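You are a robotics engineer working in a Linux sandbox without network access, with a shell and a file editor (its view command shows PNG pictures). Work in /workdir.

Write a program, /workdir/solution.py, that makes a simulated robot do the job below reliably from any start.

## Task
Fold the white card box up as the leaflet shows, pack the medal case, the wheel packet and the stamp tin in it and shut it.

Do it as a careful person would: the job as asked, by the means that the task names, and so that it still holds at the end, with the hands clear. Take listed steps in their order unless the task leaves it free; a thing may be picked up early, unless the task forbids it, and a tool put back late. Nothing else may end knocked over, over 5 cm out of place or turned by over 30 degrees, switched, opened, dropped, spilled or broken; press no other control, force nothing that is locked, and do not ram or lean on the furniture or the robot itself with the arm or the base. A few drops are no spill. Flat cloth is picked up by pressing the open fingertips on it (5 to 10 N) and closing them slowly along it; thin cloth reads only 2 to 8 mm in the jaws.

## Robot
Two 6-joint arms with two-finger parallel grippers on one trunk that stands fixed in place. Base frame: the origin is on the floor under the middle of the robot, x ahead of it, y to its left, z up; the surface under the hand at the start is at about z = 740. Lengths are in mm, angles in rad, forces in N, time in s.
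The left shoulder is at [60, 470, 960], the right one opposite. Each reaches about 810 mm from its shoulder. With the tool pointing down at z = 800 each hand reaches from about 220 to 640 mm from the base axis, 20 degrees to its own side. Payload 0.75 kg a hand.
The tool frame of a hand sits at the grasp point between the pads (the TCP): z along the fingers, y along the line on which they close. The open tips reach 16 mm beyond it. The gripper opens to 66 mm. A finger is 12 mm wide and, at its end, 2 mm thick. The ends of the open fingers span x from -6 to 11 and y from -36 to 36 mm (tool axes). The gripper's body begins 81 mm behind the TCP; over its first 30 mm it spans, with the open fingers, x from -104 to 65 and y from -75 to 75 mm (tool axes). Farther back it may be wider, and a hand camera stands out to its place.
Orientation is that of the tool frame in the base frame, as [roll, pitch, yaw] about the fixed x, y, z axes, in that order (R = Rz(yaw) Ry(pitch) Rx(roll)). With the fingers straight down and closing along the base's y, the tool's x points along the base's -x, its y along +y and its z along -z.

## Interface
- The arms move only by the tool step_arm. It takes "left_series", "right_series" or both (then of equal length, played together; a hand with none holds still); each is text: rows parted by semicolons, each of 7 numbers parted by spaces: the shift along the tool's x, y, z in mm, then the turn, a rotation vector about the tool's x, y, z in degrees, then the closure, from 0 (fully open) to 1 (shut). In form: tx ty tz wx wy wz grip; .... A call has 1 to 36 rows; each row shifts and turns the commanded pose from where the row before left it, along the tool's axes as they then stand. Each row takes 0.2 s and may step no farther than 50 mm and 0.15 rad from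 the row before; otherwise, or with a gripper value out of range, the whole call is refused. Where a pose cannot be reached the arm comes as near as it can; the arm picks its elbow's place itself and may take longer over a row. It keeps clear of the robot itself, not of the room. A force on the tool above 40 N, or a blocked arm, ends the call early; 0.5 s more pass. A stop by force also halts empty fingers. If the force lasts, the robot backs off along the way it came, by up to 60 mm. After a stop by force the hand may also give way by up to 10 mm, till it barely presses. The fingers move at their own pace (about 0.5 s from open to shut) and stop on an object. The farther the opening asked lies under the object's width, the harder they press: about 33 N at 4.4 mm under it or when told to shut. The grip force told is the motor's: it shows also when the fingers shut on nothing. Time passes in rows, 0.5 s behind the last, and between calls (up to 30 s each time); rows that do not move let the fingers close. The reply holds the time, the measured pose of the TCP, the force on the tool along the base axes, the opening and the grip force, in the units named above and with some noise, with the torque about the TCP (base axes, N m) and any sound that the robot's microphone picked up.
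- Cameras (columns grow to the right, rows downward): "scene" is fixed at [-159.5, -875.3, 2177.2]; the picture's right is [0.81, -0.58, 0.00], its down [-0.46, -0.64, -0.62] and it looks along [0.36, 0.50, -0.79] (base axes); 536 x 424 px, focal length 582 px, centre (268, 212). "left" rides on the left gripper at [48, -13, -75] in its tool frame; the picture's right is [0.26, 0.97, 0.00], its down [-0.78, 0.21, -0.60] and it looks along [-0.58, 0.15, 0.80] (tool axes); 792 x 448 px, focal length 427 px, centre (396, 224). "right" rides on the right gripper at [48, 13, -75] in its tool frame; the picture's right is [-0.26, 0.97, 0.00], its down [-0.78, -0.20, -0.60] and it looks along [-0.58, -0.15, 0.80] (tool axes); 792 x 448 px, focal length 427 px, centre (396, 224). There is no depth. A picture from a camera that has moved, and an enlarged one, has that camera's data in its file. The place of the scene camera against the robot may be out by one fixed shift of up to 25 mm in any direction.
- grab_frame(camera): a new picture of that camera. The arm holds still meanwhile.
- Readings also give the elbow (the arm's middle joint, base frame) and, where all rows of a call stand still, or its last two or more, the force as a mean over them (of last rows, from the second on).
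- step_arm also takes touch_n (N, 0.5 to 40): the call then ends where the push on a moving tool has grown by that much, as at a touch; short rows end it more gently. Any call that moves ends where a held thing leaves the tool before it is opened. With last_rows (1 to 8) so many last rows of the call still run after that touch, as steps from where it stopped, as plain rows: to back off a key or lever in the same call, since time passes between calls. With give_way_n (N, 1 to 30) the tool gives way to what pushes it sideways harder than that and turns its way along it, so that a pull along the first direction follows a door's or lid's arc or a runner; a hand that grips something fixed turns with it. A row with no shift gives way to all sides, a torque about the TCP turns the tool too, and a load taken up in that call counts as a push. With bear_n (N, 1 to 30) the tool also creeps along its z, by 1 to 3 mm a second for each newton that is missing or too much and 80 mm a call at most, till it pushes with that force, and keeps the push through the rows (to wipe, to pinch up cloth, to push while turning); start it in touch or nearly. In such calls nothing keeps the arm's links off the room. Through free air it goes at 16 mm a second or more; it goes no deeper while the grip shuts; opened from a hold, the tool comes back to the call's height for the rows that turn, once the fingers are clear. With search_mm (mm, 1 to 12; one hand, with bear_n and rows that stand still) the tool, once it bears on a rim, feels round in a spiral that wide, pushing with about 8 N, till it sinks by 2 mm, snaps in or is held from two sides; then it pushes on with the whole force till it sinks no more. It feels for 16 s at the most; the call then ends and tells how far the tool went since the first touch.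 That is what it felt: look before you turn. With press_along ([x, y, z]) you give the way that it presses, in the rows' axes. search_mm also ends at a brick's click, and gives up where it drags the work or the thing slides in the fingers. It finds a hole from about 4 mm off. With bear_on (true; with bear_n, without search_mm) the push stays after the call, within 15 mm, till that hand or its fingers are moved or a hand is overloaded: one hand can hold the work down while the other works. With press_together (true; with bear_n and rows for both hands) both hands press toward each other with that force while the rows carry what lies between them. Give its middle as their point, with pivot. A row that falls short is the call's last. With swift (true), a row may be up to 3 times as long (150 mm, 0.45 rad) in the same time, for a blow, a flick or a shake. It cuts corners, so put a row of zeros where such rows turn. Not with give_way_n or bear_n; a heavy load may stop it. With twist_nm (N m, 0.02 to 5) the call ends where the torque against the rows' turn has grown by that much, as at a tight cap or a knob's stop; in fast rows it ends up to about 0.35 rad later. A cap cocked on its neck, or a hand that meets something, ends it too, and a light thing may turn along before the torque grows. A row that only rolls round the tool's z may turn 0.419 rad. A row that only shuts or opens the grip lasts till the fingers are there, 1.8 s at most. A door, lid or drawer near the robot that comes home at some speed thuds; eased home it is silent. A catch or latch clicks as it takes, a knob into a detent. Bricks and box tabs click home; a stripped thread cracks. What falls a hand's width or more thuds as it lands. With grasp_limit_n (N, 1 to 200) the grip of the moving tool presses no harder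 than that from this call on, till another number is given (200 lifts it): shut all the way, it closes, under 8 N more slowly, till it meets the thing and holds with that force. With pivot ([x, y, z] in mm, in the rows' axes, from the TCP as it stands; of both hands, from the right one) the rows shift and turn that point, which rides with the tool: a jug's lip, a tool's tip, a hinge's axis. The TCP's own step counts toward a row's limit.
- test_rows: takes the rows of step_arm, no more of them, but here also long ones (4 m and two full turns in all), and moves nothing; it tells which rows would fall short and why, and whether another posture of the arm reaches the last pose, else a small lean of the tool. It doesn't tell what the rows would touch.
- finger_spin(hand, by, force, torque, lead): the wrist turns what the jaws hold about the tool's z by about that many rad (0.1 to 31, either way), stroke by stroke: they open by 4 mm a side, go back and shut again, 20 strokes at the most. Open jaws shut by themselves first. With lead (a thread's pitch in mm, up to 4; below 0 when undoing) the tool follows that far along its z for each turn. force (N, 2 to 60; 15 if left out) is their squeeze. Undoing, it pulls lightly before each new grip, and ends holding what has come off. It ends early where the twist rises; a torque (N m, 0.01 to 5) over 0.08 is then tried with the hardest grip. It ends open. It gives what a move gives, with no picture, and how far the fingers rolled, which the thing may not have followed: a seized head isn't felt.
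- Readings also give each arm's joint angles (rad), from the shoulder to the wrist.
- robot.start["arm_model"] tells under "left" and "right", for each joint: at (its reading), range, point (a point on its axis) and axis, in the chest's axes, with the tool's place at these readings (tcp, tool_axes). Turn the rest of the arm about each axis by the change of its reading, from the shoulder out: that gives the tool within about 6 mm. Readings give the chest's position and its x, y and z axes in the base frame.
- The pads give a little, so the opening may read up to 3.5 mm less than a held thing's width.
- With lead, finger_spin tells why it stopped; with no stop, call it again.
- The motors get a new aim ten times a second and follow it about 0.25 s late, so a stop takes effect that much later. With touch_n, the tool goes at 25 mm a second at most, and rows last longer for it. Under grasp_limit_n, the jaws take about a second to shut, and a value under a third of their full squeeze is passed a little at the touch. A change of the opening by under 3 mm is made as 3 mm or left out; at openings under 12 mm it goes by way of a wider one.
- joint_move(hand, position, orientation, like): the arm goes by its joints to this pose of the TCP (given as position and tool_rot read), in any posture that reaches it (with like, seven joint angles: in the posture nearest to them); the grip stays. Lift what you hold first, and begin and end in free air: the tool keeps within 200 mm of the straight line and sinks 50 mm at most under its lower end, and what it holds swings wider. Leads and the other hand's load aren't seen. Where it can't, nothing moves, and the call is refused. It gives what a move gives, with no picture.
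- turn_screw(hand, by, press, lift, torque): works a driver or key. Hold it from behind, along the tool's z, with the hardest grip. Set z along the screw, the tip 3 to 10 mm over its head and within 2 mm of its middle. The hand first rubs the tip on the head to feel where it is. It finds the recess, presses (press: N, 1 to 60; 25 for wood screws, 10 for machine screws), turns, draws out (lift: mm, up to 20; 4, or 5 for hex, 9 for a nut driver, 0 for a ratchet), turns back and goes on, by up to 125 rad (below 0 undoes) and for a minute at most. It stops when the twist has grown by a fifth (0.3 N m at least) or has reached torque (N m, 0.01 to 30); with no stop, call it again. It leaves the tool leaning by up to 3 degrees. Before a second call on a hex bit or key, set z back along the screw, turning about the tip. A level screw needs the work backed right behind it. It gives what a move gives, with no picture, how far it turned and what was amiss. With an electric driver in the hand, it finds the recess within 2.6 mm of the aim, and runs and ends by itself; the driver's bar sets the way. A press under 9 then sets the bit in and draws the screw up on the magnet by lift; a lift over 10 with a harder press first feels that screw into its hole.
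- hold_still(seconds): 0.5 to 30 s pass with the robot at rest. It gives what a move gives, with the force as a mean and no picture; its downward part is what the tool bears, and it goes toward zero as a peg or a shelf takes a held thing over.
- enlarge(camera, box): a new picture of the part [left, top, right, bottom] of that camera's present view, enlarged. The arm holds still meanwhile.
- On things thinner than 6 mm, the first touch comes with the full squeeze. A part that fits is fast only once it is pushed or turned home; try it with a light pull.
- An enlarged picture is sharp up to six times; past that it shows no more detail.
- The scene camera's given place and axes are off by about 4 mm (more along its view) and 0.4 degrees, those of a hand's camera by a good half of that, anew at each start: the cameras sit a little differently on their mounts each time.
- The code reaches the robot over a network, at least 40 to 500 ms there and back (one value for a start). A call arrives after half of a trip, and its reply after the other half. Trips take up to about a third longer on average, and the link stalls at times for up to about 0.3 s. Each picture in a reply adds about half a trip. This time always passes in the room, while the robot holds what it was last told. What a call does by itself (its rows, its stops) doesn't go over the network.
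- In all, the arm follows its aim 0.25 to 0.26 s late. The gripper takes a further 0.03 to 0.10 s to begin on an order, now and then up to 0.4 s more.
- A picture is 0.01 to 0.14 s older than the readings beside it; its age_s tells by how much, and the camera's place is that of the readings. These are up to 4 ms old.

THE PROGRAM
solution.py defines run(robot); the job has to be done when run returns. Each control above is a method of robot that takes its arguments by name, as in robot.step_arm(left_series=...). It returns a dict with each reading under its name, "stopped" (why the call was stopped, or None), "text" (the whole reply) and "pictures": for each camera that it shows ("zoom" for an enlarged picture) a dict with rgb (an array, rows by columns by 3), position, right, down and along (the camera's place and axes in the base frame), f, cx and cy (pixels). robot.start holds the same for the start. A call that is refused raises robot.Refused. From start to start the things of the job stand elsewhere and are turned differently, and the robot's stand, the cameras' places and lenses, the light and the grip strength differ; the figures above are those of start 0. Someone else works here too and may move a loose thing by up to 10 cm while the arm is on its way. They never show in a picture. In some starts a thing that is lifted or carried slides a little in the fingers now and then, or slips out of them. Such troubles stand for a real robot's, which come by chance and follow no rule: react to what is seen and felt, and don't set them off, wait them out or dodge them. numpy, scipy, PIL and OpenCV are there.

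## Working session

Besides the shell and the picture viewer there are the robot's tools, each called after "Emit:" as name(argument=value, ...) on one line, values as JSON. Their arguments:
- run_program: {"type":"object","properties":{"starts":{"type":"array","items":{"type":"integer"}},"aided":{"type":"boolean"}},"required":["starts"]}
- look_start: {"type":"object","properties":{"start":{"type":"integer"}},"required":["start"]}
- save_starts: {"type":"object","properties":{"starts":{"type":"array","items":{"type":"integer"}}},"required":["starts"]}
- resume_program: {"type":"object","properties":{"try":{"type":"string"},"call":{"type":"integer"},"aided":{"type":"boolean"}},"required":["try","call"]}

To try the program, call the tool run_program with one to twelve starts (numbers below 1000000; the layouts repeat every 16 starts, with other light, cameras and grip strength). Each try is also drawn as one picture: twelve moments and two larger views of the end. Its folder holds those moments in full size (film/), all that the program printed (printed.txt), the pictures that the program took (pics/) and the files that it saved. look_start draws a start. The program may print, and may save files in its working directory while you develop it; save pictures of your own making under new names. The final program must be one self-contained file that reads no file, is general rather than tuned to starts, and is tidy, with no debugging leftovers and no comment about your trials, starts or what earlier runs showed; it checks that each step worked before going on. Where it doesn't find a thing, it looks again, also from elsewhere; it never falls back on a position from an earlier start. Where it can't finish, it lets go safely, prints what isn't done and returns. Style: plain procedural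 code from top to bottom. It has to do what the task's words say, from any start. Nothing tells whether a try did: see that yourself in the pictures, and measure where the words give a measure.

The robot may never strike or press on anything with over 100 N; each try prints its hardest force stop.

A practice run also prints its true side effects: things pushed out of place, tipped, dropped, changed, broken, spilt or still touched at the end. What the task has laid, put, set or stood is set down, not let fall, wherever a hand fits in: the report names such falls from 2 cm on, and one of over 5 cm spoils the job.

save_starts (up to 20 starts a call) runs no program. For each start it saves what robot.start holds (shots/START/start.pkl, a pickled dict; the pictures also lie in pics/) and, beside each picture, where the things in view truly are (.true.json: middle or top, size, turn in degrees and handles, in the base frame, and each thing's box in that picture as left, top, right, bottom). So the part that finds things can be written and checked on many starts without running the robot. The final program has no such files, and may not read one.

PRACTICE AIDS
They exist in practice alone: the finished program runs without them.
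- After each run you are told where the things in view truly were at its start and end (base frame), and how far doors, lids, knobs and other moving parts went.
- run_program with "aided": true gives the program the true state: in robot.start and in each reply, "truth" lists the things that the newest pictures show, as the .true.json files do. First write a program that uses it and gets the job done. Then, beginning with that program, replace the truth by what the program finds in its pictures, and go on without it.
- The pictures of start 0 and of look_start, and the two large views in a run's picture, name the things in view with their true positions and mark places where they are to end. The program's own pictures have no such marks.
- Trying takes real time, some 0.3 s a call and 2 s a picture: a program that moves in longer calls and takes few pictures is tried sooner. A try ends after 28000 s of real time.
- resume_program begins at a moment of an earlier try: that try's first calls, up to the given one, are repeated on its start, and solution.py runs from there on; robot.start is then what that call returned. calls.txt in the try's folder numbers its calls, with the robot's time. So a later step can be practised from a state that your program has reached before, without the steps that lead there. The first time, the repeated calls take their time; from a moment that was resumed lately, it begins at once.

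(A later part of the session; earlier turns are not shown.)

```bash
cd /workdir; cat tool/mk.py; cat tool/dbg.py; tail -30 solution.py
```

```text
#!/usr/bin/env python3
"""mk.py [final] [from=RUN:N] [key=value ...] [x=EXTRA.py]  -> solution.py (and tool/lib.py)"""
import sys,glob,base64,zlib,pickle,py_compile
src=''.join(open(f).read() for f in sorted(glob.glob('/workdir/src/*.py')))
open('/workdir/tool/lib.py','w').write(src)
if 'lib' in sys.argv: sys.exit()
if 'final' not in sys.argv:
    opts=dict(a.split('=',1) for a in sys.argv[1:])
    src+=open('/workdir/tool/dbg.py').read()
    if 'from' in opts:
        r,st,n=opts.pop('from').split(':'); d='/workdir/runs/%03d_start%s'%(int(r),st); b=open(d+'/state_%s.pkl'%n,'rb').read()
        src+='STATE=%r\n'%base64.b64encode(zlib.compress(b)).decode(); t=pickle.loads(b)['clock']
        c=[l.split() for l in open(d+'/calls.txt')]; c=[l for l in c if len(l)>3 and l[3] in('step_arm','hold_still','joint_move')]
        print('resume',d.split('/')[-1],min(c,key=lambda l:abs(float(l[1])-t))[:4],t)
    if 'x' in opts: src+=open(opts.pop('x')).read()
    for k,v in opts.items(): src+='DBG[%r]=%s\n'%(k,v)
open('/workdir/solution.py','w').write(src); py_compile.compile('/workdir/solution.py',doraise=True)


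import pickle, base64, time, zlib, sys
np.set_printoptions(precision=1, suppress=True, linewidth=200)
SHORT={'left side':'side-','right side':'side+','left front ear':'front ear-','right front ear':'front ear+','left back ear':'back ear-','right back ear':'back ear+','front wall':'front','wall top':'top','inner wall':'inner','back wall':'back','lid':'lid','left lid wing':'wing-','right lid wing':'wing+','lid flap':'flap'}
AB={n:''.join(w[0] for w in n.rstrip('+-').split())+n[len(n.rstrip('+-')):] for n in NAMES+['tilt']}; AB.update(flap='fl',tilt='T')
DBG=dict(truth={},n=0,depth=0,skip=0,looks=0,t0=time.time(),shown={},stop=99,cheat=False,verbose=())
import builtins
def log(*a):
    with open('log.txt','a') as f: builtins.print(re.sub(r'(?<=\S) +',' ',' '.join(map(str,a))).replace('[ ','['),file=f)
def print(*a,end='\n'):
    log(*a)
    with open('brief.txt','a') as f: builtins.print(*a,end=end,file=f)
    if DBG.get('echo'): builtins.print(*a,end=end)
class Proxy:
    def __init__(s,r): s.r=r; s.start=r.start; s.Refused=r.Refused
    def __getattr__(s,k):
        def f(**o):
            r=getattr(s.r,k)(**o)
            if k not in('grab_frame','enlarge'): DBG['truth']={}
            else: DBG['raw']=next(iter(r['pictures'].values()))['rgb']
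            for t in r.get('truth',[]): DBG['truth'][SHORT.get(t['name'][15:],t['name'])]=t
            for l in r.get('text','').split('\n'):
                if any(w in l for w in('short by','body','heard')): print('   !t=%.0f'%r['clock'],l[:110])
            if r.get('stopped'): print('   !stop t=%.0f'%r['clock'],r['stopped'][:110])
            return r
        return f
def true_state():
    T=DBG['truth']; f={n:t['now'] for n,t in T.items() if 'now' in t}
    pts=[(n,vec(*t['centre'])) for n,t in T.items() if n in('white card box','front','top','inner','back','lid','flap')]
    if 'white card box' not in T: return None,f
    DBG['last']=T
    b=T['white card box']; yaw=np.radians(b['yaw']); c=vec(*b['centre'])
    f['tilt']=np.degrees(np.arcsin(np.clip((c[2]-741.4)/129.7,0,1))) if c[2]>745 else 0.0
    P=np.array([p for _,p in pts]); L=(P-c)@rot_z(yaw)
    if np.ptp(L[:,1])>150: k=np.polyfit(L[:,1],L[:,0],1); yaw-=k[0]; c=c+k[1]*rot_z(yaw)@X
    B=rot_z(yaw)@rot_x(-np.radians(f['tilt']))
    for sg,k in SIGNS.items():
        for e,m in(('front ear',-1),('back ear',1)):
            if 'side'+sg not in f and e+sg in T: a=m*k*vec(*T[e+sg]['axis'])@B; f['side'+sg]=np.degrees(np.arctan2(a[2],k*a[0]))
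    if 'back' not in f and 'lid' in T and not f['tilt']: a=(vec(*T['lid']['pivot'])-c)@B; f['back']=np.degrees(np.arctan2(a[2],a[1]-81.7))
    c=c-rot_z(yaw)@Y*129.7*(1-np.cos(np.radians(f['tilt'])))
    return vec(c[0],c[1],yaw),f
def to_mine(b):
    t0,m0=state['frame']; d=wrap(m0[2]-t0[2])
    return np.append(m0[:2]+(rot_z(d)@np.append((b-t0)[:2],0))[:2],wrap(b[2]+d))
def ff(*names): T=DBG['truth']; return '/'.join('%.0f'%T[n]['now'] if n in T else '?' for n in names)
def err(h): return np.round((tips(pose_now(h))-tips(pose_aimed(h)))@box_frame(state['box'])[0]).astype(int)
_take_view=take_view
def take_view(*a):
    v=_take_view(*a); v['raw']=DBG.get('raw'); return v
def slim(v): return {**{k:x for k,x in v.items() if k in('name','lens','place','axes','joints')},'png':cv2.imencode('.png',v['raw'])[1]}
_fit_box=globals().get('fit_box')
def fit_box(views):
    prior=(state['box'].copy(),dict(state['folds'])); b,f=true_state(); b=None if b is None else to_mine(b); DBG['looks']+=1
    if views[0]['raw'] is not None and views[0]['raw'].shape[0]>50:
        pickle.dump(dict(views=[slim(v) for v in views],prior=prior,box=b,folds=f,**{k:state.get(k) for k in('errors','goods','leaflet','holder','aim','opening','way','locked')}),open('look_%04d.pkl'%state['reply']['clock'],'wb'))
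    s=''
    if DBG['cheat']:
        state['folds'].update(f)
        if b is not None: state['box']=b
        s=' unseen '+' '.join(AB[n] for n in NAMES[1:] if n not in f) if 0<len(f)<15 else ''
    else:
        t=time.time(); _fit_box(views)
        bad=['%s:%.0f'%(AB[n],f[n]) for n in f if abs(f[n]-state['folds'][n])>4 and n not in('top','inner')]
        if 'top' in f and 'inner' in f and abs(f['top']+f['inner']-state['folds']['top']-state['folds']['inner'])>6: bad.append('t+i:%.0f'%(f['top']+f['inner']))
        if b is not None and (np.abs((b-state['box'])[:2]).max()>2.5 or abs(wrap(b[2]-state['box'][2]))>.015): bad.append('box %s'%np.round((state['box']-b)*[1,1,57]))
        s=' TRUE '+' '.join(bad) if bad else ''
    now={**{AB[n]:v for n,v in state['folds'].items()},'x':state['box'][0],'y':state['box'][1],'yaw':np.degrees(state['box'][2])}
    ch={k:v for k,v in now.items() if abs(v-DBG['shown'].get(k,0))>2.5}; DBG['shown'].update(ch)
    print('  >',' '.join('%s=%.0f'%kv for kv in ch.items())+s)
def save(tag):
    d={k:v for k,v in state.items() if k not in('robot','reply','views')}; d['clock']=state['reply']['clock']; d['n']=DBG['n']
    pickle.dump(d,open('state_%s.pkl'%tag,'wb'))
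class Halt(BaseException): pass
def stepwise(fn):
    def g(*a,**k):
        if DBG['depth']==0:
            DBG['n']+=1
            if DBG['n']<DBG['skip']: return
            save(DBG['n'])
            if DBG['n']>=DBG['stop']: raise Halt
            if fn.__name__!='insist' or not a[2](): print('#%d %s t=%.0f '%(DBG['n'],a[0] if isinstance(a[0],str) else fn.__name__,state['reply']['clock']),end='')
        DBG['depth']+=1
        try: return fn(*a,**k)
        finally: DBG['depth']-=1
    return g
insist,clear_way,shift_box=stepwise(insist),stepwise(clear_way),stepwise(shift_box)
_arrange=arrange
def arrange(plan):
    costs=[]
    def p():
        r=plan(); costs.append(r[0])
        if sys._getframe(1).f_code.co_name=='arrange': real.append(r[0])
        return r
    real=[]
    t=time.time()
    try: r=_arrange(p)
    finally: print(' [c%.0f%s]'%(real[-1],' from %.0f, %d plans %.0fs'%(costs[0],len(costs),time.time()-t) if len(costs)>1 else ''),end='')
    return r
_play=play
def play(paths,**o):
    try: _play(paths,**o)
    finally:
        if 'frame' in state:
            b,f=true_state(); old=DBG.setdefault('logged',{}); R,o_=box_frame(state['box'])
            if b is not None: d=to_mine(b)-state['box']; d[2]=wrap(d[2]); d=np.append((np.append(d[:2],0)@R)[:2],57*d[2]); f.update(dx=d[0],dy=d[1],dyaw=d[2])
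            ch={k:v for k,v in f.items() if abs(v-old.get(k,0))>1.5}; old.update(ch)
            log('    %.0f'%state['reply']['clock'],*['%s%s e%s %.1f'%(h[0],np.round((tips(pose_aimed(h))-o_)@R).astype(int),err(h),jaws(h))+(lambda F:' F%.0f'%F if F>22 else '')(np.linalg.norm(state['reply'][h+'_ft_force'])) for h in paths],'|',*['%s=%.0f'%(AB.get(k,k),v) for k,v in ch.items()])
_seek_good=seek_good
def seek_good(name,*a,**k):
    _seek_good(name,*a,**k); t=DBG['truth'].get(name)
    if t and 'frame' in state:
        m=to_mine(vec(*t['centre'][:2],np.radians(t['yaw']))); g=state['goods'][name]; d=np.append(g[:2]-m[:2],57*wrap((g[3]-m[2])*symmetry(name))/symmetry(name))
        if np.abs(d).max()>3: print('  (%s off %s)'%(name,np.round(d)),end='')
_find_table=find_table
def find_table(views):
    if views[0].get('raw') is not None: pickle.dump(dict(views=[slim(v) for v in views],**{k:state[k] for k in('errors','box','goods','leaflet')}),open('survey.pkl','wb'))
    return _find_table(views)
_calibrate=calibrate
def calibrate():
    v=_calibrate()
    if 'truth' in state['robot'].start:
        state['robot'].grab_frame(camera='scene'); state['frame']=(true_state()[0],state['box'].copy())
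    return v
_begin,_survey,_run=begin,survey,run
def begin(robot):
    if 'STATE' not in globals(): return _begin(robot)
    state.update(pickle.loads(zlib.decompress(base64.b64decode(STATE)))); state.setdefault('locked',state['n']>13); state['robot']=robot; state['reply']=robot.start; DBG['skip']=DBG.get('jump',state['n'])
    if 'left_position' not in robot.start: wait(.5)
    DBG['shown']={AB[n]:v for n,v in state['folds'].items()}
def survey():
    if 'STATE' not in globals(): _survey()
def run(robot):
    try: _run(Proxy(robot))
    except Halt: print('halt')
    except Exception:
        import traceback; print(''.join(traceback.format_exc().splitlines(True)[-7:]))
    print('end t=%.0f real %.0f'%(state['reply']['clock'],time.time()-DBG['t0']))
def seek_good(name,*a,**k):
    _seek_good(name,*a,**k); t=DBG['truth'].get(name)
    if t and 'frame' in state:
        m=to_mine(vec(*t['centre'][:2],np.radians(t['yaw']))); g=state['goods'][name]; d=np.append(g[:2]-m[:2],57*wrap((g[3]-m[2])*symmetry(name))/symmetry(name))
        if np.abs(d).max()>3: print('  (%s off %s)'%(name,np.round(d)),end='')
_find_table=find_table
def find_table(views):
    if views[0].get('raw') is not None: pickle.dump(dict(views=[slim(v) for v in views],**{k:state[k] for k in('errors','box','goods','leaflet')}),open('survey.pkl','wb'))
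    return _find_table(views)
_calibrate=calibrate
def calibrate():
    v=_calibrate()
    if 'truth' in state['robot'].start:
        state['robot'].grab_frame(camera='scene'); state['frame']=(true_state()[0],state['box'].copy())
    return v
_begin,_survey,_run=begin,survey,run
def begin(robot):
    if 'STATE' not in globals(): return _begin(robot)
    state.update(pickle.loads(zlib.decompress(base64.b64decode(STATE)))); state.setdefault('locked',state['n']>13); state['robot']=robot; state['reply']=robot.start; DBG['skip']=DBG.get('jump',state['n'])
    if 'left_position' not in robot.start: wait(.5)
    DBG['shown']={AB[n]:v for n,v in state['folds'].items()}
def survey():
    if 'STATE' not in globals(): _survey()
def run(robot):
    try: _run(Proxy(robot))
    except Halt: print('halt')
    except Exception:
        import traceback; print(''.join(traceback.format_exc().splitlines(True)[-7:]))
    print('end t=%.0f real %.0f'%(state['reply']['clock'],time.time()-DBG['t0']))
DBG['stop']=4
```

Emit:
run_program(starts=[20,21,33,47,56], aided=true)

```text
start 20: the program ran to its end; ended at 651 s after 230 calls; force stops 0; side effects: none; picture: runs/083_start20/film.png
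truly, at the start (base frame, mm): white card box middle [408.0, 31.0, 741.0], turned 29.0 degrees; medal case middle [399.0, -229.0, 750.0], turned -80.0 degrees; white card box inside top [407.0, 32.0, 743.0], turned 29.0 degrees; wheel packet middle [389.0, 464.0, 750.0], turned -15.0 degrees; stamp tin middle [528.0, -261.0, 749.0], turned 75.0 degrees; white card box left front ear middle [363.0, -117.0, 741.0], turned to -0.0 degrees (shut 90.0, open 0.0); white card box left side middle [311.0, -23.0, 741.0], turned to 0.0 degrees (shut 90.0, open 0.0); white card box front wall middle [459.0, -62.0, 741.0], turned to -0.0 degrees (shut 90.0, open 0.0); white card box wall top middle [472.0, -86.0, 741.0], turned to -0.0 degrees (shut 90.0, open 0.0); white card box inner wall middle [485.0, -110.0, 741.0], turned to 0.0 degrees (shut 90.0, open 0.0); white card box back wall middle [357.0, 123.0, 741.0], turned to -0.0 degrees (shut 90.0, open 0.0); white card box left back ear middle [260.0, 69.0, 741.0], turned to 0.0 degrees (shut 90.0, open 0.0); white card box lid middle [308.0, 211.0, 741.0], turned to -0.0 degrees (shut 90.0, open 0.0); white card box left lid wing middle [219.0, 165.0, 741.0], turned to 0.0 degrees (shut 90.0, open 0.0); white card box right back ear middle [454.0, 176.0, 741.0], turned to 0.0 degrees (shut 90.0, open 0.0); white card box right lid wing middle [395.0, 262.0, 741.0], turned to 0.0 degrees (shut 90.0, open 0.0)
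truly, at the end (base frame, mm): white card box middle [403.0, -47.0, 742.0], turned 0.0 degrees; medal case middle [398.0, -435.0, 750.0], turned -88.0 degrees; white card box inside top [403.0, -45.0, 743.0], turned 0.0 degrees; wheel packet middle [389.0, 464.0, 750.0], turned -15.0 degrees; stamp tin middle [559.0, -394.0, 749.0], turned 2.0 degrees; white card box lid flap middle [402.0, 228.0, 834.0], turned to 1.0 degrees (shut 90.0, open 0.0); white card box lid middle [402.0, 147.0, 783.0], turned to 32.5 degrees (shut 90.0, open 0.0); white card box inner wall middle [403.0, -207.0, 742.0], turned to -0.0 degrees (shut 90.0, open 0.0); white card box wall top middle [403.0, -180.0, 742.0], turned to -0.0 degrees (shut 90.0, open 0.0); white card box left lid wing middle [302.0, 151.0, 782.0], turned to -8.2 degrees (shut 90.0, open 0.0); white card box front wall middle [403.0, -153.0, 742.0], turned to 0.0 degrees (shut 90.0, open 0.0); white card box right front ear middle [514.0, -154.0, 742.0], turned to 0.0 degrees (shut 90.0, open 0.0); white card box right lid wing middle [502.0, 150.0, 784.0], turned to 0.7 degrees (shut 90.0, open 0.0); white card box left front ear middle [293.0, -155.0, 742.0], turned to 0.0 degrees (shut 90.0, open 0.0); white card box right side middle [513.0, -47.0, 742.0], turned to 0.2 degrees (shut 90.0, open 0.0); white card box back wall middle [402.0, 59.0, 742.0], turned to -0.1 degrees (shut 90.0, open 0.0)
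truly, parts that move: white card box left front ear turns from 90 (shut) to 0 (open) degrees: -0 at the start, -0 to -0 on the way, 0 at the end; white card box left side turns from 90 (shut) to 0 (open) degrees: 0 at the start, 0 to 0 on the way, 0 at the end; white card box front wall turns from 90 (shut) to 0 (open) degrees: -0 at the start, -0 to -0 on the way, 0 at the end; white card box wall top turns from 90 (shut) to 0 (open) degrees: -0 at the start, -0 to -0 on the way, -0 at the end; white card box inner wall turns from 90 (shut) to 0 (open) degrees: 0 at the start, 0 to 0 on the way, -0 at the end; white card box back wall turns from 90 (shut) to 0 (open) degrees: -0 at the start, -0.1 to -0 on the way, -0.1 at the end; white card box left back ear turns from 90 (shut) to 0 (open) degrees: 0 at the start, 0 to 0 on the way, 0 at the end; white card box lid turns from 90 (shut) to 0 (open) degrees: -0 at the start, -0 to 69.8 on the way, 32.5 at the end

start 21: the program ran to its end; ended at 712 s after 246 calls; force stops 1, the hardest at 40 N; side effects: none; picture: runs/083_start21/film.png
truly, at the start (base frame, mm): white card box middle [413.0, 124.0, 741.0], turned 34.0 degrees; medal case middle [284.0, -183.0, 750.0], turned -1.0 degrees; white card box inside top [412.0, 125.0, 743.0], turned 34.0 degrees; wheel packet middle [446.0, 453.0, 750.0], turned 131.0 degrees; stamp tin middle [378.0, -250.0, 749.0], turned -82.0 degrees; white card box left back ear middle [263.0, 149.0, 741.0], turned to 0.0 degrees (shut 90.0, open 0.0); white card box back wall middle [354.0, 212.0, 741.0], turned to -0.0 degrees (shut 90.0, open 0.0); white card box left side middle [322.0, 62.0, 741.0], turned to 0.0 degrees (shut 90.0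, open 0.0); white card box left lid wing middle [213.0, 241.0, 741.0], turned to 0.0 degrees (shut 90.0, open 0.0); white card box lid middle [298.0, 295.0, 741.0], turned to 0.0 degrees (shut 90.0, open 0.0); white card box left front ear middle [382.0, -27.0, 741.0], turned to -0.0 degrees (shut 90.0, open 0.0); white card box right back ear middle [446.0, 273.0, 741.0], turned to 0.0 degrees (shut 90.0, open 0.0); white card box right lid wing middle [380.0, 354.0, 741.0], turned to 0.0 degrees (shut 90.0, open 0.0); white card box right side middle [505.0, 186.0, 741.0], turned to 0.0 degrees (shut 90.0, open 0.0); white card box lid flap middle [244.0, 374.0, 741.0], turned to 0.0 degrees (shut 90.0, open 0.0); white card box front wall middle [473.0, 36.0, 741.0], turned to -0.0 degrees (shut 90.0, open 0.0)
truly, at the end (base frame, mm): white card box middle [395.0, -81.0, 742.0], turned 31.0 degrees; medal case middle [497.0, -443.0, 750.0], turned -90.0 degrees; white card box inside top [394.0, -80.0, 743.0], turned 31.0 degrees; wheel packet middle [446.0, 453.0, 750.0], turned 131.0 degrees; stamp tin middle [375.0, -442.0, 749.0], turned 179.0 degrees; white card box left front ear middle [356.0, -230.0, 742.0], turned to 0.0 degrees (shut 90.0, open 0.0); white card box inner wall middle [478.0, -218.0, 742.0], turned to -0.0 degrees (shut 90.0, open 0.0); white card box lid flap middle [239.0, 177.0, 742.0], turned to -0.0 degrees (shut 90.0, open 0.0); white card box wall top middle [464.0, -195.0, 742.0], turned to -0.0 degrees (shut 90.0, open 0.0); white card box right lid wing middle [373.0, 150.0, 742.0], turned to 0.3 degrees (shut 90.0, open 0.0); white card box front wall middle [450.0, -172.0, 742.0], turned to 0.0 degrees (shut 90.0, open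 0.0); white card box left side middle [300.0, -138.0, 742.0], turned to 0.0 degrees (shut 90.0, open 0.0); white card box lid middle [288.0, 95.0, 742.0], turned to 0.0 degrees (shut 90.0, open 0.0)
truly, parts that move: white card box left back ear turns from 90 (shut) to 0 (open) degrees: 0 at the start, 0 to 0 on the way, 0 at the end; white card box back wall turns from 90 (shut) to 0 (open) degrees: -0 at the start, -0 to -0 on the way, -0 at the end; white card box left side turns from 90 (shut) to 0 (open) degrees: 0 at the start, 0 to 0 on the way, 0 at the end; white card box left lid wing turns from 90 (shut) to 0 (open) degrees: 0 at the start, 0 to 1.4 on the way, 1.4 at the end; white card box lid turns from 90 (shut) to 0 (open) degrees: 0 at the start, 0 to 0.1 on the way, 0 at the end; white card box left front ear turns from 90 (shut) to 0 (open) degrees: -0 at the start, -0 to -0 on the way, 0 at the end; white card box right back ear turns from 90 (shut) to 0 (open) degrees: 0 at the start, 0 to 0 on the way, 0 at the end; white card box right lid wing turns from 90 (shut) to 0 (open) degrees: 0 at the start, 0 to 0.7 on the way, 0.3 at the end

start 33: the program ran to its end; ended at 430 s after 200 calls; force stops 0; side effects: none; picture: runs/083_start33/film.png
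truly, at the start (base frame, mm): white card box middle [512.0, 189.0, 741.0], turned 9.0 degrees; medal case middle [432.0, -158.0, 750.0], turned -52.0 degrees; white card box inside top [512.0, 191.0, 743.0], turned 9.0 degrees; wheel packet middle [333.0, 485.0, 750.0], turned 73.0 degrees; stamp tin middle [598.0, -265.0, 749.0], turned -85.0 degrees; white card box left front ear middle [420.0, 66.0, 741.0], turned to -0.0 degrees (shut 90.0, open 0.0); white card box left side middle [403.0, 172.0, 741.0], turned to 0.0 degrees (shut 90.0, open 0.0); white card box left back ear middle [387.0, 276.0, 741.0], turned to 0.0 degrees (shut 90.0, open 0.0); white card box inner wall middle [537.0, 31.0, 741.0], turned to 0.0 degrees (shut 90.0, open 0.0); white card box wall top middle [533.0, 58.0, 741.0], turned to -0.0 degrees (shut 90.0, open 0.0); white card box back wall middle [496.0, 294.0, 741.0], turned to -0.0 degrees (shut 90.0, open 0.0); white card box front wall middle [529.0, 85.0, 741.0], turned to -0.0 degrees (shut 90.0, open 0.0); white card box left lid wing middle [381.0, 381.0, 741.0], turned to 0.0 degrees (shut 90.0, open 0.0); white card box lid middle [480.0, 393.0, 741.0], turned to 0.0 degrees (shut 90.0, open 0.0); white card box right side middle [622.0, 207.0, 741.0], turned to 0.0 degrees (shut 90.0, open 0.0); white card box right back ear middle [605.0, 310.0, 741.0], turned to 0.0 degrees (shut 90.0, open 0.0)
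truly, at the end (base frame, mm): white card box middle [411.0, -47.0, 742.0], turned 1.0 degrees; medal case middle [562.0, -396.0, 750.0], turned -88.0 degrees; white card box inside top [411.0, -45.0, 743.0], turned 1.0 degrees; wheel packet middle [312.0, 542.0, 750.0], turned 1.0 degrees; stamp tin middle [447.0, -438.0, 749.0], turned 1.0 degrees; white card box lid flap middle [407.0, 231.0, 831.0], turned to 0.2 degrees (shut 90.0, open 0.0); white card box lid middle [408.0, 149.0, 781.0], turned to 31.1 degrees (shut 90.0, open 0.0); white card box inner wall middle [414.0, -207.0, 742.0], turned to -0.0 degrees (shut 90.0, open 0.0); white card box wall top middle [413.0, -180.0, 742.0], turned to -0.0 degrees (shut 90.0, open 0.0); white card box left lid wing middle [308.0, 150.0, 783.0], turned to 0.7 degrees (shut 90.0, open 0.0); white card box front wall middle [413.0, -152.0, 742.0], turned to 0.0 degrees (shut 90.0, open 0.0); white card box right front ear middle [523.0, -152.0, 742.0], turned to 0.0 degrees (shut 90.0, open 0.0); white card box right lid wing middle [509.0, 153.0, 783.0], turned to 0.0 degrees (shut 90.0, open 0.0); white card box left front ear middle [302.0, -156.0, 742.0], turned to 0.0 degrees (shut 90.0, open 0.0); white card box right side middle [522.0, -45.0, 742.0], turned to 0.0 degrees (shut 90.0, open 0.0); white card box back wall middle [410.0, 59.0, 742.0], turned to -0.0 degrees (shut 90.0, open 0.0)
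truly, parts that move: white card box left front ear turns from 90 (shut) to 0 (open) degrees: -0 at the start, -0 to -0 on the way, 0 at the end; white card box left side turns from 90 (shut) to 0 (open) degrees: 0 at the start, 0 to 0 on the way, 0 at the end; white card box left back ear turns from 90 (shut) to 0 (open) degrees: 0 at the start, 0 to 0 on the way, 0 at the end; white card box inner wall turns from 90 (shut) to 0 (open) degrees: 0 at the start, 0 to 0 on the way, -0 at the end; white card box wall top turns from 90 (shut) to 0 (open) degrees: -0 at the start, -0 to -0 on the way, -0 at the end; white card box back wall turns from 90 (shut) to 0 (open) degrees: -0 at the start, -0.1 to -0 on the way, -0 at the end; white card box front wall turns from 90 (shut) to 0 (open) degrees: -0 at the start, -0 to -0 on the way, 0 at the end; white card box left lid wing turns from 90 (shut) to 0 (open) degrees: 0 at the start, 0 to 2.6 on the way, 0.7 at the end

start 47: the program ran to its end; ended at 443 s after 187 calls; force stops 2, the hardest at 42 N; side effects: none; picture: runs/083_start47/film.png
truly, at the start (base frame, mm): white card box middle [417.0, 15.0, 741.0], turned 21.0 degrees; medal case middle [570.0, -329.0, 750.0], turned -107.0 degrees; white card box inside top [416.0, 17.0, 743.0], turned 21.0 degrees; wheel packet middle [283.0, 394.0, 750.0], turned -119.0 degrees; stamp tin middle [459.0, -278.0, 749.0], turned -36.0 degrees; white card box back wall middle [379.0, 114.0, 741.0], turned to -0.0 degrees (shut 90.0, open 0.0); white card box lid middle [342.0, 207.0, 741.0], turned to 0.0 degrees (shut 90.0, open 0.0); white card box right back ear middle [482.0, 153.0, 741.0], turned to 0.0 degrees (shut 90.0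, open 0.0); white card box right lid wing middle [435.0, 247.0, 741.0], turned to 0.0 degrees (shut 90.0, open 0.0); white card box left back ear middle [276.0, 73.0, 741.0], turned to 0.0 degrees (shut 90.0, open 0.0); white card box left front ear middle [353.0, -125.0, 741.0], turned to -0.0 degrees (shut 90.0, open 0.0); white card box left lid wing middle [248.0, 174.0, 741.0], turned to 0.0 degrees (shut 90.0, open 0.0); white card box inner wall middle [475.0, -134.0, 741.0], turned to 0.0 degrees (shut 90.0, open 0.0); white card box lid flap middle [308.0, 297.0, 741.0], turned to 0.0 degrees (shut 90.0, open 0.0); white card box wall top middle [465.0, -109.0, 741.0], turned to -0.0 degrees (shut 90.0, open 0.0); white card box right side middle [520.0, 55.0, 741.0], turned to 0.0 degrees (shut 90.0, open 0.0)
truly, at the end (base frame, mm): white card box middle [408.0, -44.0, 742.0], turned 1.0 degrees; medal case middle [580.0, -391.0, 750.0], turned -91.0 degrees; white card box inside top [408.0, -42.0, 743.0], turned 1.0 degrees; wheel packet middle [283.0, 394.0, 750.0], turned -119.0 degrees; stamp tin middle [468.0, -434.0, 749.0], turned 1.0 degrees; white card box lid flap middle [403.0, 233.0, 832.0], turned to -0.3 degrees (shut 90.0, open 0.0); white card box lid middle [404.0, 151.0, 782.0], turned to 31.6 degrees (shut 90.0, open 0.0); white card box inner wall middle [411.0, -204.0, 742.0], turned to -0.0 degrees (shut 90.0, open 0.0); white card box left lid wing middle [304.0, 152.0, 784.0], turned to 1.1 degrees (shut 90.0, open 0.0); white card box wall top middle [411.0, -177.0, 742.0], turned to -0.0 degrees (shut 90.0, open 0.0); white card box front wall middle [410.0, -149.0, 742.0], turned to 0.0 degrees (shut 90.0, open 0.0); white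 card box right lid wing middle [505.0, 156.0, 783.0], turned to 0.0 degrees (shut 90.0, open 0.0); white card box right front ear middle [521.0, -149.0, 742.0], turned to 0.0 degrees (shut 90.0, open 0.0); white card box left front ear middle [300.0, -153.0, 742.0], turned to 0.0 degrees (shut 90.0, open 0.0); white card box back wall middle [406.0, 62.0, 742.0], turned to -0.0 degrees (shut 90.0, open 0.0); white card box right side middle [519.0, -41.0, 742.0], turned to 0.1 degrees (shut 90.0, open 0.0)
truly, parts that move: white card box back wall turns from 90 (shut) to 0 (open) degrees: -0 at the start, -0.1 to -0 on the way, -0 at the end; white card box lid turns from 90 (shut) to 0 (open) degrees: 0 at the start, 0 to 66.4 on the way, 31.6 at the end; white card box right back ear turns from 90 (shut) to 0 (open) degrees: 0 at the start, 0 to 0 on the way, 0 at the end; white card box right lid wing turns from 90 (shut) to 0 (open) degrees: 0 at the start, 0 to 0 on the way, 0 at the end; white card box left back ear turns from 90 (shut) to 0 (open) degrees: 0 at the start, 0 to 0 on the way, 0 at the end; white card box left front ear turns from 90 (shut) to 0 (open) degrees: -0 at the start, -0 to -0 on the way, 0 at the end; white card box left lid wing turns from 90 (shut) to 0 (open) degrees: 0 at the start, 0 to 4.6 on the way, 1.1 at the end; white card box inner wall turns from 90 (shut) to 0 (open) degrees: 0 at the start, 0 to 0 on the way, -0 at the end

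start 56: the program ran to its end; ended at 563 s after 192 calls; force stops 0; side effects: none; picture: runs/083_start56/film.png
truly, at the start (base frame, mm): white card box middle [486.0, 73.0, 741.0], turned -24.0 degrees; medal case middle [356.0, -184.0, 750.0], turned 7.0 degrees; white card box inside top [487.0, 75.0, 743.0], turned -24.0 degrees; wheel packet middle [602.0, 519.0, 750.0], turned -13.0 degrees; stamp tin middle [310.0, -88.0, 749.0], turned 178.0 degrees; white card box left side middle [385.0, 118.0, 741.0], turned to 0.0 degrees (shut 90.0, open 0.0); white card box left back ear middle [427.0, 214.0, 741.0], turned to 0.0 degrees (shut 90.0, open 0.0); white card box left front ear middle [342.0, 19.0, 741.0], turned to -0.0 degrees (shut 90.0, open 0.0); white card box inner wall middle [422.0, -73.0, 741.0], turned to 0.0 degrees (shut 90.0, open 0.0); white card box wall top middle [433.0, -49.0, 741.0], turned to -0.0 degrees (shut 90.0, open 0.0); white card box front wall middle [444.0, -24.0, 741.0], turned to -0.0 degrees (shut 90.0, open 0.0); white card box back wall middle [529.0, 170.0, 741.0], turned to -0.0 degrees (shut 90.0, open 0.0); white card box left lid wing middle [478.0, 305.0, 741.0], turned to 0.0 degrees (shut 90.0, open 0.0); white card box lid middle [569.0, 262.0, 741.0], turned to 0.0 degrees (shut 90.0, open 0.0); white card box right front ear middle [544.0, -70.0, 741.0], turned to -0.0 degrees (shut 90.0, open 0.0); white card box right side middle [588.0, 29.0, 741.0], turned to 0.0 degrees (shut 90.0, open 0.0)
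truly, at the end (base frame, mm): white card box middle [410.0, -46.0, 742.0], turned 1.0 degrees; medal case middle [503.0, -433.0, 750.0], turned -4.0 degrees; white card box inside top [410.0, -44.0, 743.0], turned 1.0 degrees; wheel packet middle [602.0, 519.0, 750.0], turned -13.0 degrees; stamp tin middle [570.0, -333.0, 749.0], turned -179.0 degrees; white card box lid flap middle [405.0, 226.0, 839.0], turned to -0.1 degrees (shut 90.0, open 0.0); white card box lid middle [407.0, 147.0, 785.0], turned to 34.4 degrees (shut 90.0, open 0.0); white card box inner wall middle [412.0, -206.0, 742.0], turned to 0.1 degrees (shut 90.0, open 0.0); white card box left lid wing middle [306.0, 148.0, 787.0], turned to 1.3 degrees (shut 90.0, open 0.0); white card box wall top middle [412.0, -179.0, 742.0], turned to 0.1 degrees (shut 90.0, open 0.0); white card box front wall middle [411.0, -152.0, 742.0], turned to 0.2 degrees (shut 90.0, open 0.0); white card box right lid wing middle [507.0, 151.0, 787.0], turned to 0.1 degrees (shut 90.0, open 0.0); white card box right front ear middle [522.0, -151.0, 742.0], turned to 0.2 degrees (shut 90.0, open 0.0); white card box left front ear middle [301.0, -155.0, 742.0], turned to 0.4 degrees (shut 90.0, open 0.0); white card box back wall middle [408.0, 60.0, 742.0], turned to -0.1 degrees (shut 90.0, open 0.0); white card box right side middle [520.0, -44.0, 742.0], turned to 1.0 degrees (shut 90.0, open 0.0)
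truly, parts that move: white card box left side turns from 90 (shut) to 0 (open) degrees: 0 at the start, 0 to 0 on the way, 0 at the end; white card box left back ear turns from 90 (shut) to 0 (open) degrees: 0 at the start, 0 to 0 on the way, 0 at the end; white card box left front ear turns from 90 (shut) to 0 (open) degrees: -0 at the start, -0 to 0.4 on the way, 0.4 at the end; white card box inner wall turns from 90 (shut) to 0 (open) degrees: 0 at the start, 0 to 0.1 on the way, 0.1 at the end; white card box wall top turns from 90 (shut) to 0 (open) degrees: -0 at the start, -0 to 0.1 on the way, 0.1 at the end; white card box front wall turns from 90 (shut) to 0 (open) degrees: -0 at the start, -0 to 0.2 on the way, 0.2 at the end; white card box back wall turns from 90 (shut) to 0 (open) degrees: -0 at the start, -1.8 to 3.5 on the way, -0.1 at the end; white card box left lid wing turns from 90 (shut) to 0 (open) degrees: 0 at the start, 0 to 2 on the way, 1.3 at the end
```

```bash
cd /workdir/tool; W=600 ./br.sh 083 20 21 33 47 56
```

```text
=== 20
 (stamp tin off [5. 0. 2.]) (medal case off [ 3. -0. 3.])
#1 clear_way t=245 
#2 lift the lid off the table t=310 > x=388 y=-74 yaw=24 [c7 from inf] > [c5] > [c8] > l=34 fl=3 TRUE w-:-8
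#3 shift_box t=617 > w+=4 fl=0 x=405 y=-50 yaw=-1 TRUE w-:-8haltend t=650 real 700

=== 21
 (stamp tin off [4. 1. 4.]) (medal case off [ 2. 1. -3.])
#1 clear_way t=232 
#2 lift the lid off the table t=296 > x=396 y=-82 yaw=31 [c7 from inf] > [c5] > [c7] !stop t=574 row 4 (left hand): F 40 N Trying to lift the lid off the table: row 4 (left hand): F 40 N > [c5] > Stopped: could not lift the lid off the table. Not done: folding the box, packing the goods, shutting the box.end t=712 real 791

=== 33
 (stamp tin off [ 3. -3. -4.]) (medal case off [ 8. -6. 1.])
#1 clear_way t=175 
#2 lift the lid off the table t=231 > x=446 y=-18 yaw=7 > [c9 from inf] > l=31
#3 shift_box t=403 > w+=3 x=409 y=-48 yaw=0haltend t=430 real 440

=== 47
 (medal case off [-1. -1. 8.])
#1 clear_way t=147 (stamp tin off [-4. -1. -1.])
#2 lift the lid off the table t=203 > x=439 y=-46 yaw=19 [c6 from 43] !stop t=260 row 4 (left hand): F 40 N Trying to lift the lid off the table: row 4 (left hand): F 40 N > [c8] !stop t=308 row 4 (left hand): F 42 N Trying to lift the lid off the table: row 4 (left hand): F 42 N > [c7] > l=31 w-=3 x=442 y=-42
#3 shift_box t=412 > x=410 y=-48 yaw=0haltend t=442 real 445

=== 56
 (stamp tin off [ 8. -16. 76.]) (medal case off [-6. -3. 1.])
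#1 clear_way t=146 (stamp tin off [0. 4. 1.]) (stamp tin off [-3. -1. -1.]) (medal case off [0. 1. 6.]) (medal case off [-3. 0. -1.])
#2 lift the lid off the table t=229 (stamp tin off [-3. -0. -1.]) (stamp tin off [-4. -1. -1.]) > x=434 y=-82 yaw=-26 > [c10 from inf] > l=19 fl=-4 TRUE fl:0 > fl=0 x=416 y=-48 yaw=1 [c3 from inf] > l=33 y=-45
#3 shift_box t=528 > w-=4 x=410 y=-50haltend t=562 real 609
```

```bash
cd /workdir/runs; for s in 21 47; do echo == $s; awk '/^#2 /,/^#3 /' 083_start$s/log.txt | grep -v '|\s*$' | cut -c1-220; done; echo; awk '/^#2 /,/^#3 /' 083_start21/log.txt | sed -n '14,62p' | cut -c1-200
```

```text
== 21
#2 lift the lid off the table t=296 
    309 l[-4 33 7] e[0 1 0] 55.5 | dy=-3
    319 l[-144 -125 7] e[8 2 0] 55.9 | dx=-129 dy=-163 dyaw=-3
    323 l[-4 33 117] e[1 3 -2] 56.0 | dx=11 dy=-4
  > x=396 y=-82 yaw=31
 [c7 from inf, 8 plans 70s]
    357 l[101 263 92] e[0 1 1] 30.0 | dx=0 dy=-1 dyaw=-0
  > 
 [c5]
  > 
 [c7]
   !stop t=574 stopped in row 4 (left hand): the force on the tool passed its limit at 40 N (the readings are from after the 
Trying to lift the lid off the table: stopped in row 4 (left hand): the force on the tool passed its limit at 40 N (the readings are from after the stop); the commanded pose is now the measured one.
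  > 
 [c5]
  > 
Stopped: could not lift the lid off the table. Not done: folding the box, packing the goods, shutting the box.
end t=712 real 791
== 47
#2 lift the lid off the table t=203 
    220 l[-2 -29 7] e[1 1 0] 56.1 | dy=-59
    224 l[4 33 117] e[-1 1 -2] 56.1 | dx=5 dy=4
  > x=439 y=-46 yaw=19
 [c6 from 43, 7 plans 33s]
    245 l[-100 264 92] e[1 0 1] 30.0 | dx=0 dy=1
   !stop t=260 stopped in row 4 (left hand): the force on the tool passed its limit at 40 N (the readings are from after the 
Trying to lift the lid off the table: stopped in row 4 (left hand): the force on the tool passed its limit at 40 N (the readings are from after the stop); the commanded pose is now the measured one.
  > 
 [c8]
   !stop t=308 stopped in row 4 (left hand): the force on the tool passed its limit at 42 N (the readings are from after the 
Trying to lift the lid off the table: stopped in row 4 (left hand): the force on the tool passed its limit at 42 N (the readings are from after the stop); the commanded pose is now the measured one.
    315 r[-32 116 8] e[1 0 0] 65.4 | dx=2
  > 
 [c7]
    343 l[-100 264 92] e[0 0 2] 30.0 | dx=0
    370 l[-96 169 133] e[3 0 0] 30.9 | w-=5 l=66 fl=-9
    398 l[-105 239 149] e[-2 -1 0] 30.0 r[-33 115 9] e[1 1 -1] 55.5 F22 | l=32 w-=1 fl=-2 dx=2
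  > l=31 w-=3 x=442 y=-42
#3 shift_box t=412 

    368 r[33 110 111] e[3 -1 -3] 55.5 |
    371 r[33 110 15] e[-1 -2 -6] 55.5 |
    373 r[33 110 4] e[2 0 0] 55.9 |
    375 l[101 263 2] e[-1 -1 0] 30.2 |
    377 l[98 254 2] e[-1 -2 1] 32.5 r[33 110 4] e[2 0 -1] 55.9 |
    389 l[98 168 132] e[-10 -1 -6] 30.4 |
    417 l[107 239 148] e[-2 0 0] 30.4 r[33 110 4] e[2 1 -1] 55.9 |
    421 r[33 110 114] e[3 1 4] 55.5 |
    424 l[-28 269 272] e[-1 1 1] 65.9 |
    432 r[14 -178 243] e[0 1 3] 65.5 |
  > 
 [c5]
    455 l[101 263 92] e[-1 0 0] 30.0 |
    457 l[101 263 14] e[0 0 0] 30.0 |
    465 r[33 110 111] e[3 1 3] 55.5 |
    469 r[33 110 15] e[1 0 2] 55.5 |
    471 r[33 110 4] e[1 0 -1] 55.9 |
    473 l[101 263 2] e[0 0 1] 29.8 |
    475 l[98 254 2] e[-1 -3 1] 32.7 r[33 110 4] e[1 0 -1] 55.9 |
    487 l[98 168 132] e[-9 0 -6] 30.4 |
    514 l[107 239 148] e[0 1 1] 30.4 r[33 110 4] e[2 1 -1] 55.9 |
    519 r[33 110 114] e[1 1 2] 55.5 |
    522 l[-28 268 273] e[1 2 2] 65.9 |
    530 r[14 -179 244] e[-1 1 1] 65.5 |
  > 
 [c7]
    554 l[101 263 92] e[0 0 0] 30.0 |
    557 l[101 263 14] e[1 0 1] 30.0 |
    565 r[33 110 111] e[1 1 1] 55.5 |
    568 r[33 110 15] e[-1 -1 -1] 55.5 |
    570 r[33 110 4] e[1 1 -1] 55.5 |
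    572 l[101 263 2] e[1 0 1] 30.4 |
   !stop t=574 stopped in row 4 (left hand): the force on the tool passed its limit at 40 N (the readings are from after the 
    574 l[99 256 3] e[0 0 0] 34.8 r[35 111 4] e[0 0 0] 55.7 |
Trying to lift the lid off the table: stopped in row 4 (left hand): the force on the tool passed its limit at 40 N (the readings are from after the stop); the commanded pose is now the measured one.
    575 l[99 256 3] e[0 0 1] 55.9 |
    577 l[100 258 37] e[4 1 7] 56.6 |
    580 l[101 261 87] e[4 1 7] 56.6 |
    581 r[35 111 4] e[1 0 0] 65.5 |
    583 r[35 99 36] e[5 2 12] 65.5 |
    586 r[35 86 83] e[3 0 13] 65.5 |
    589 l[-35 265 274] e[5 2 7] 65.5 |
    597 r[14 -171 225] e[-1 -1 10] 65.5 |
  > 
 [c5]
    608 l[101 263 92] e[-1 0 1] 29.6 |
    611 l[101 263 14] e[0 -1 1] 29.6 |
    619 r[33 110 111] e[-1 -1 0] 55.7 |
    622 r[33 110 15] e[-1 -1 -3] 55.7 |
```

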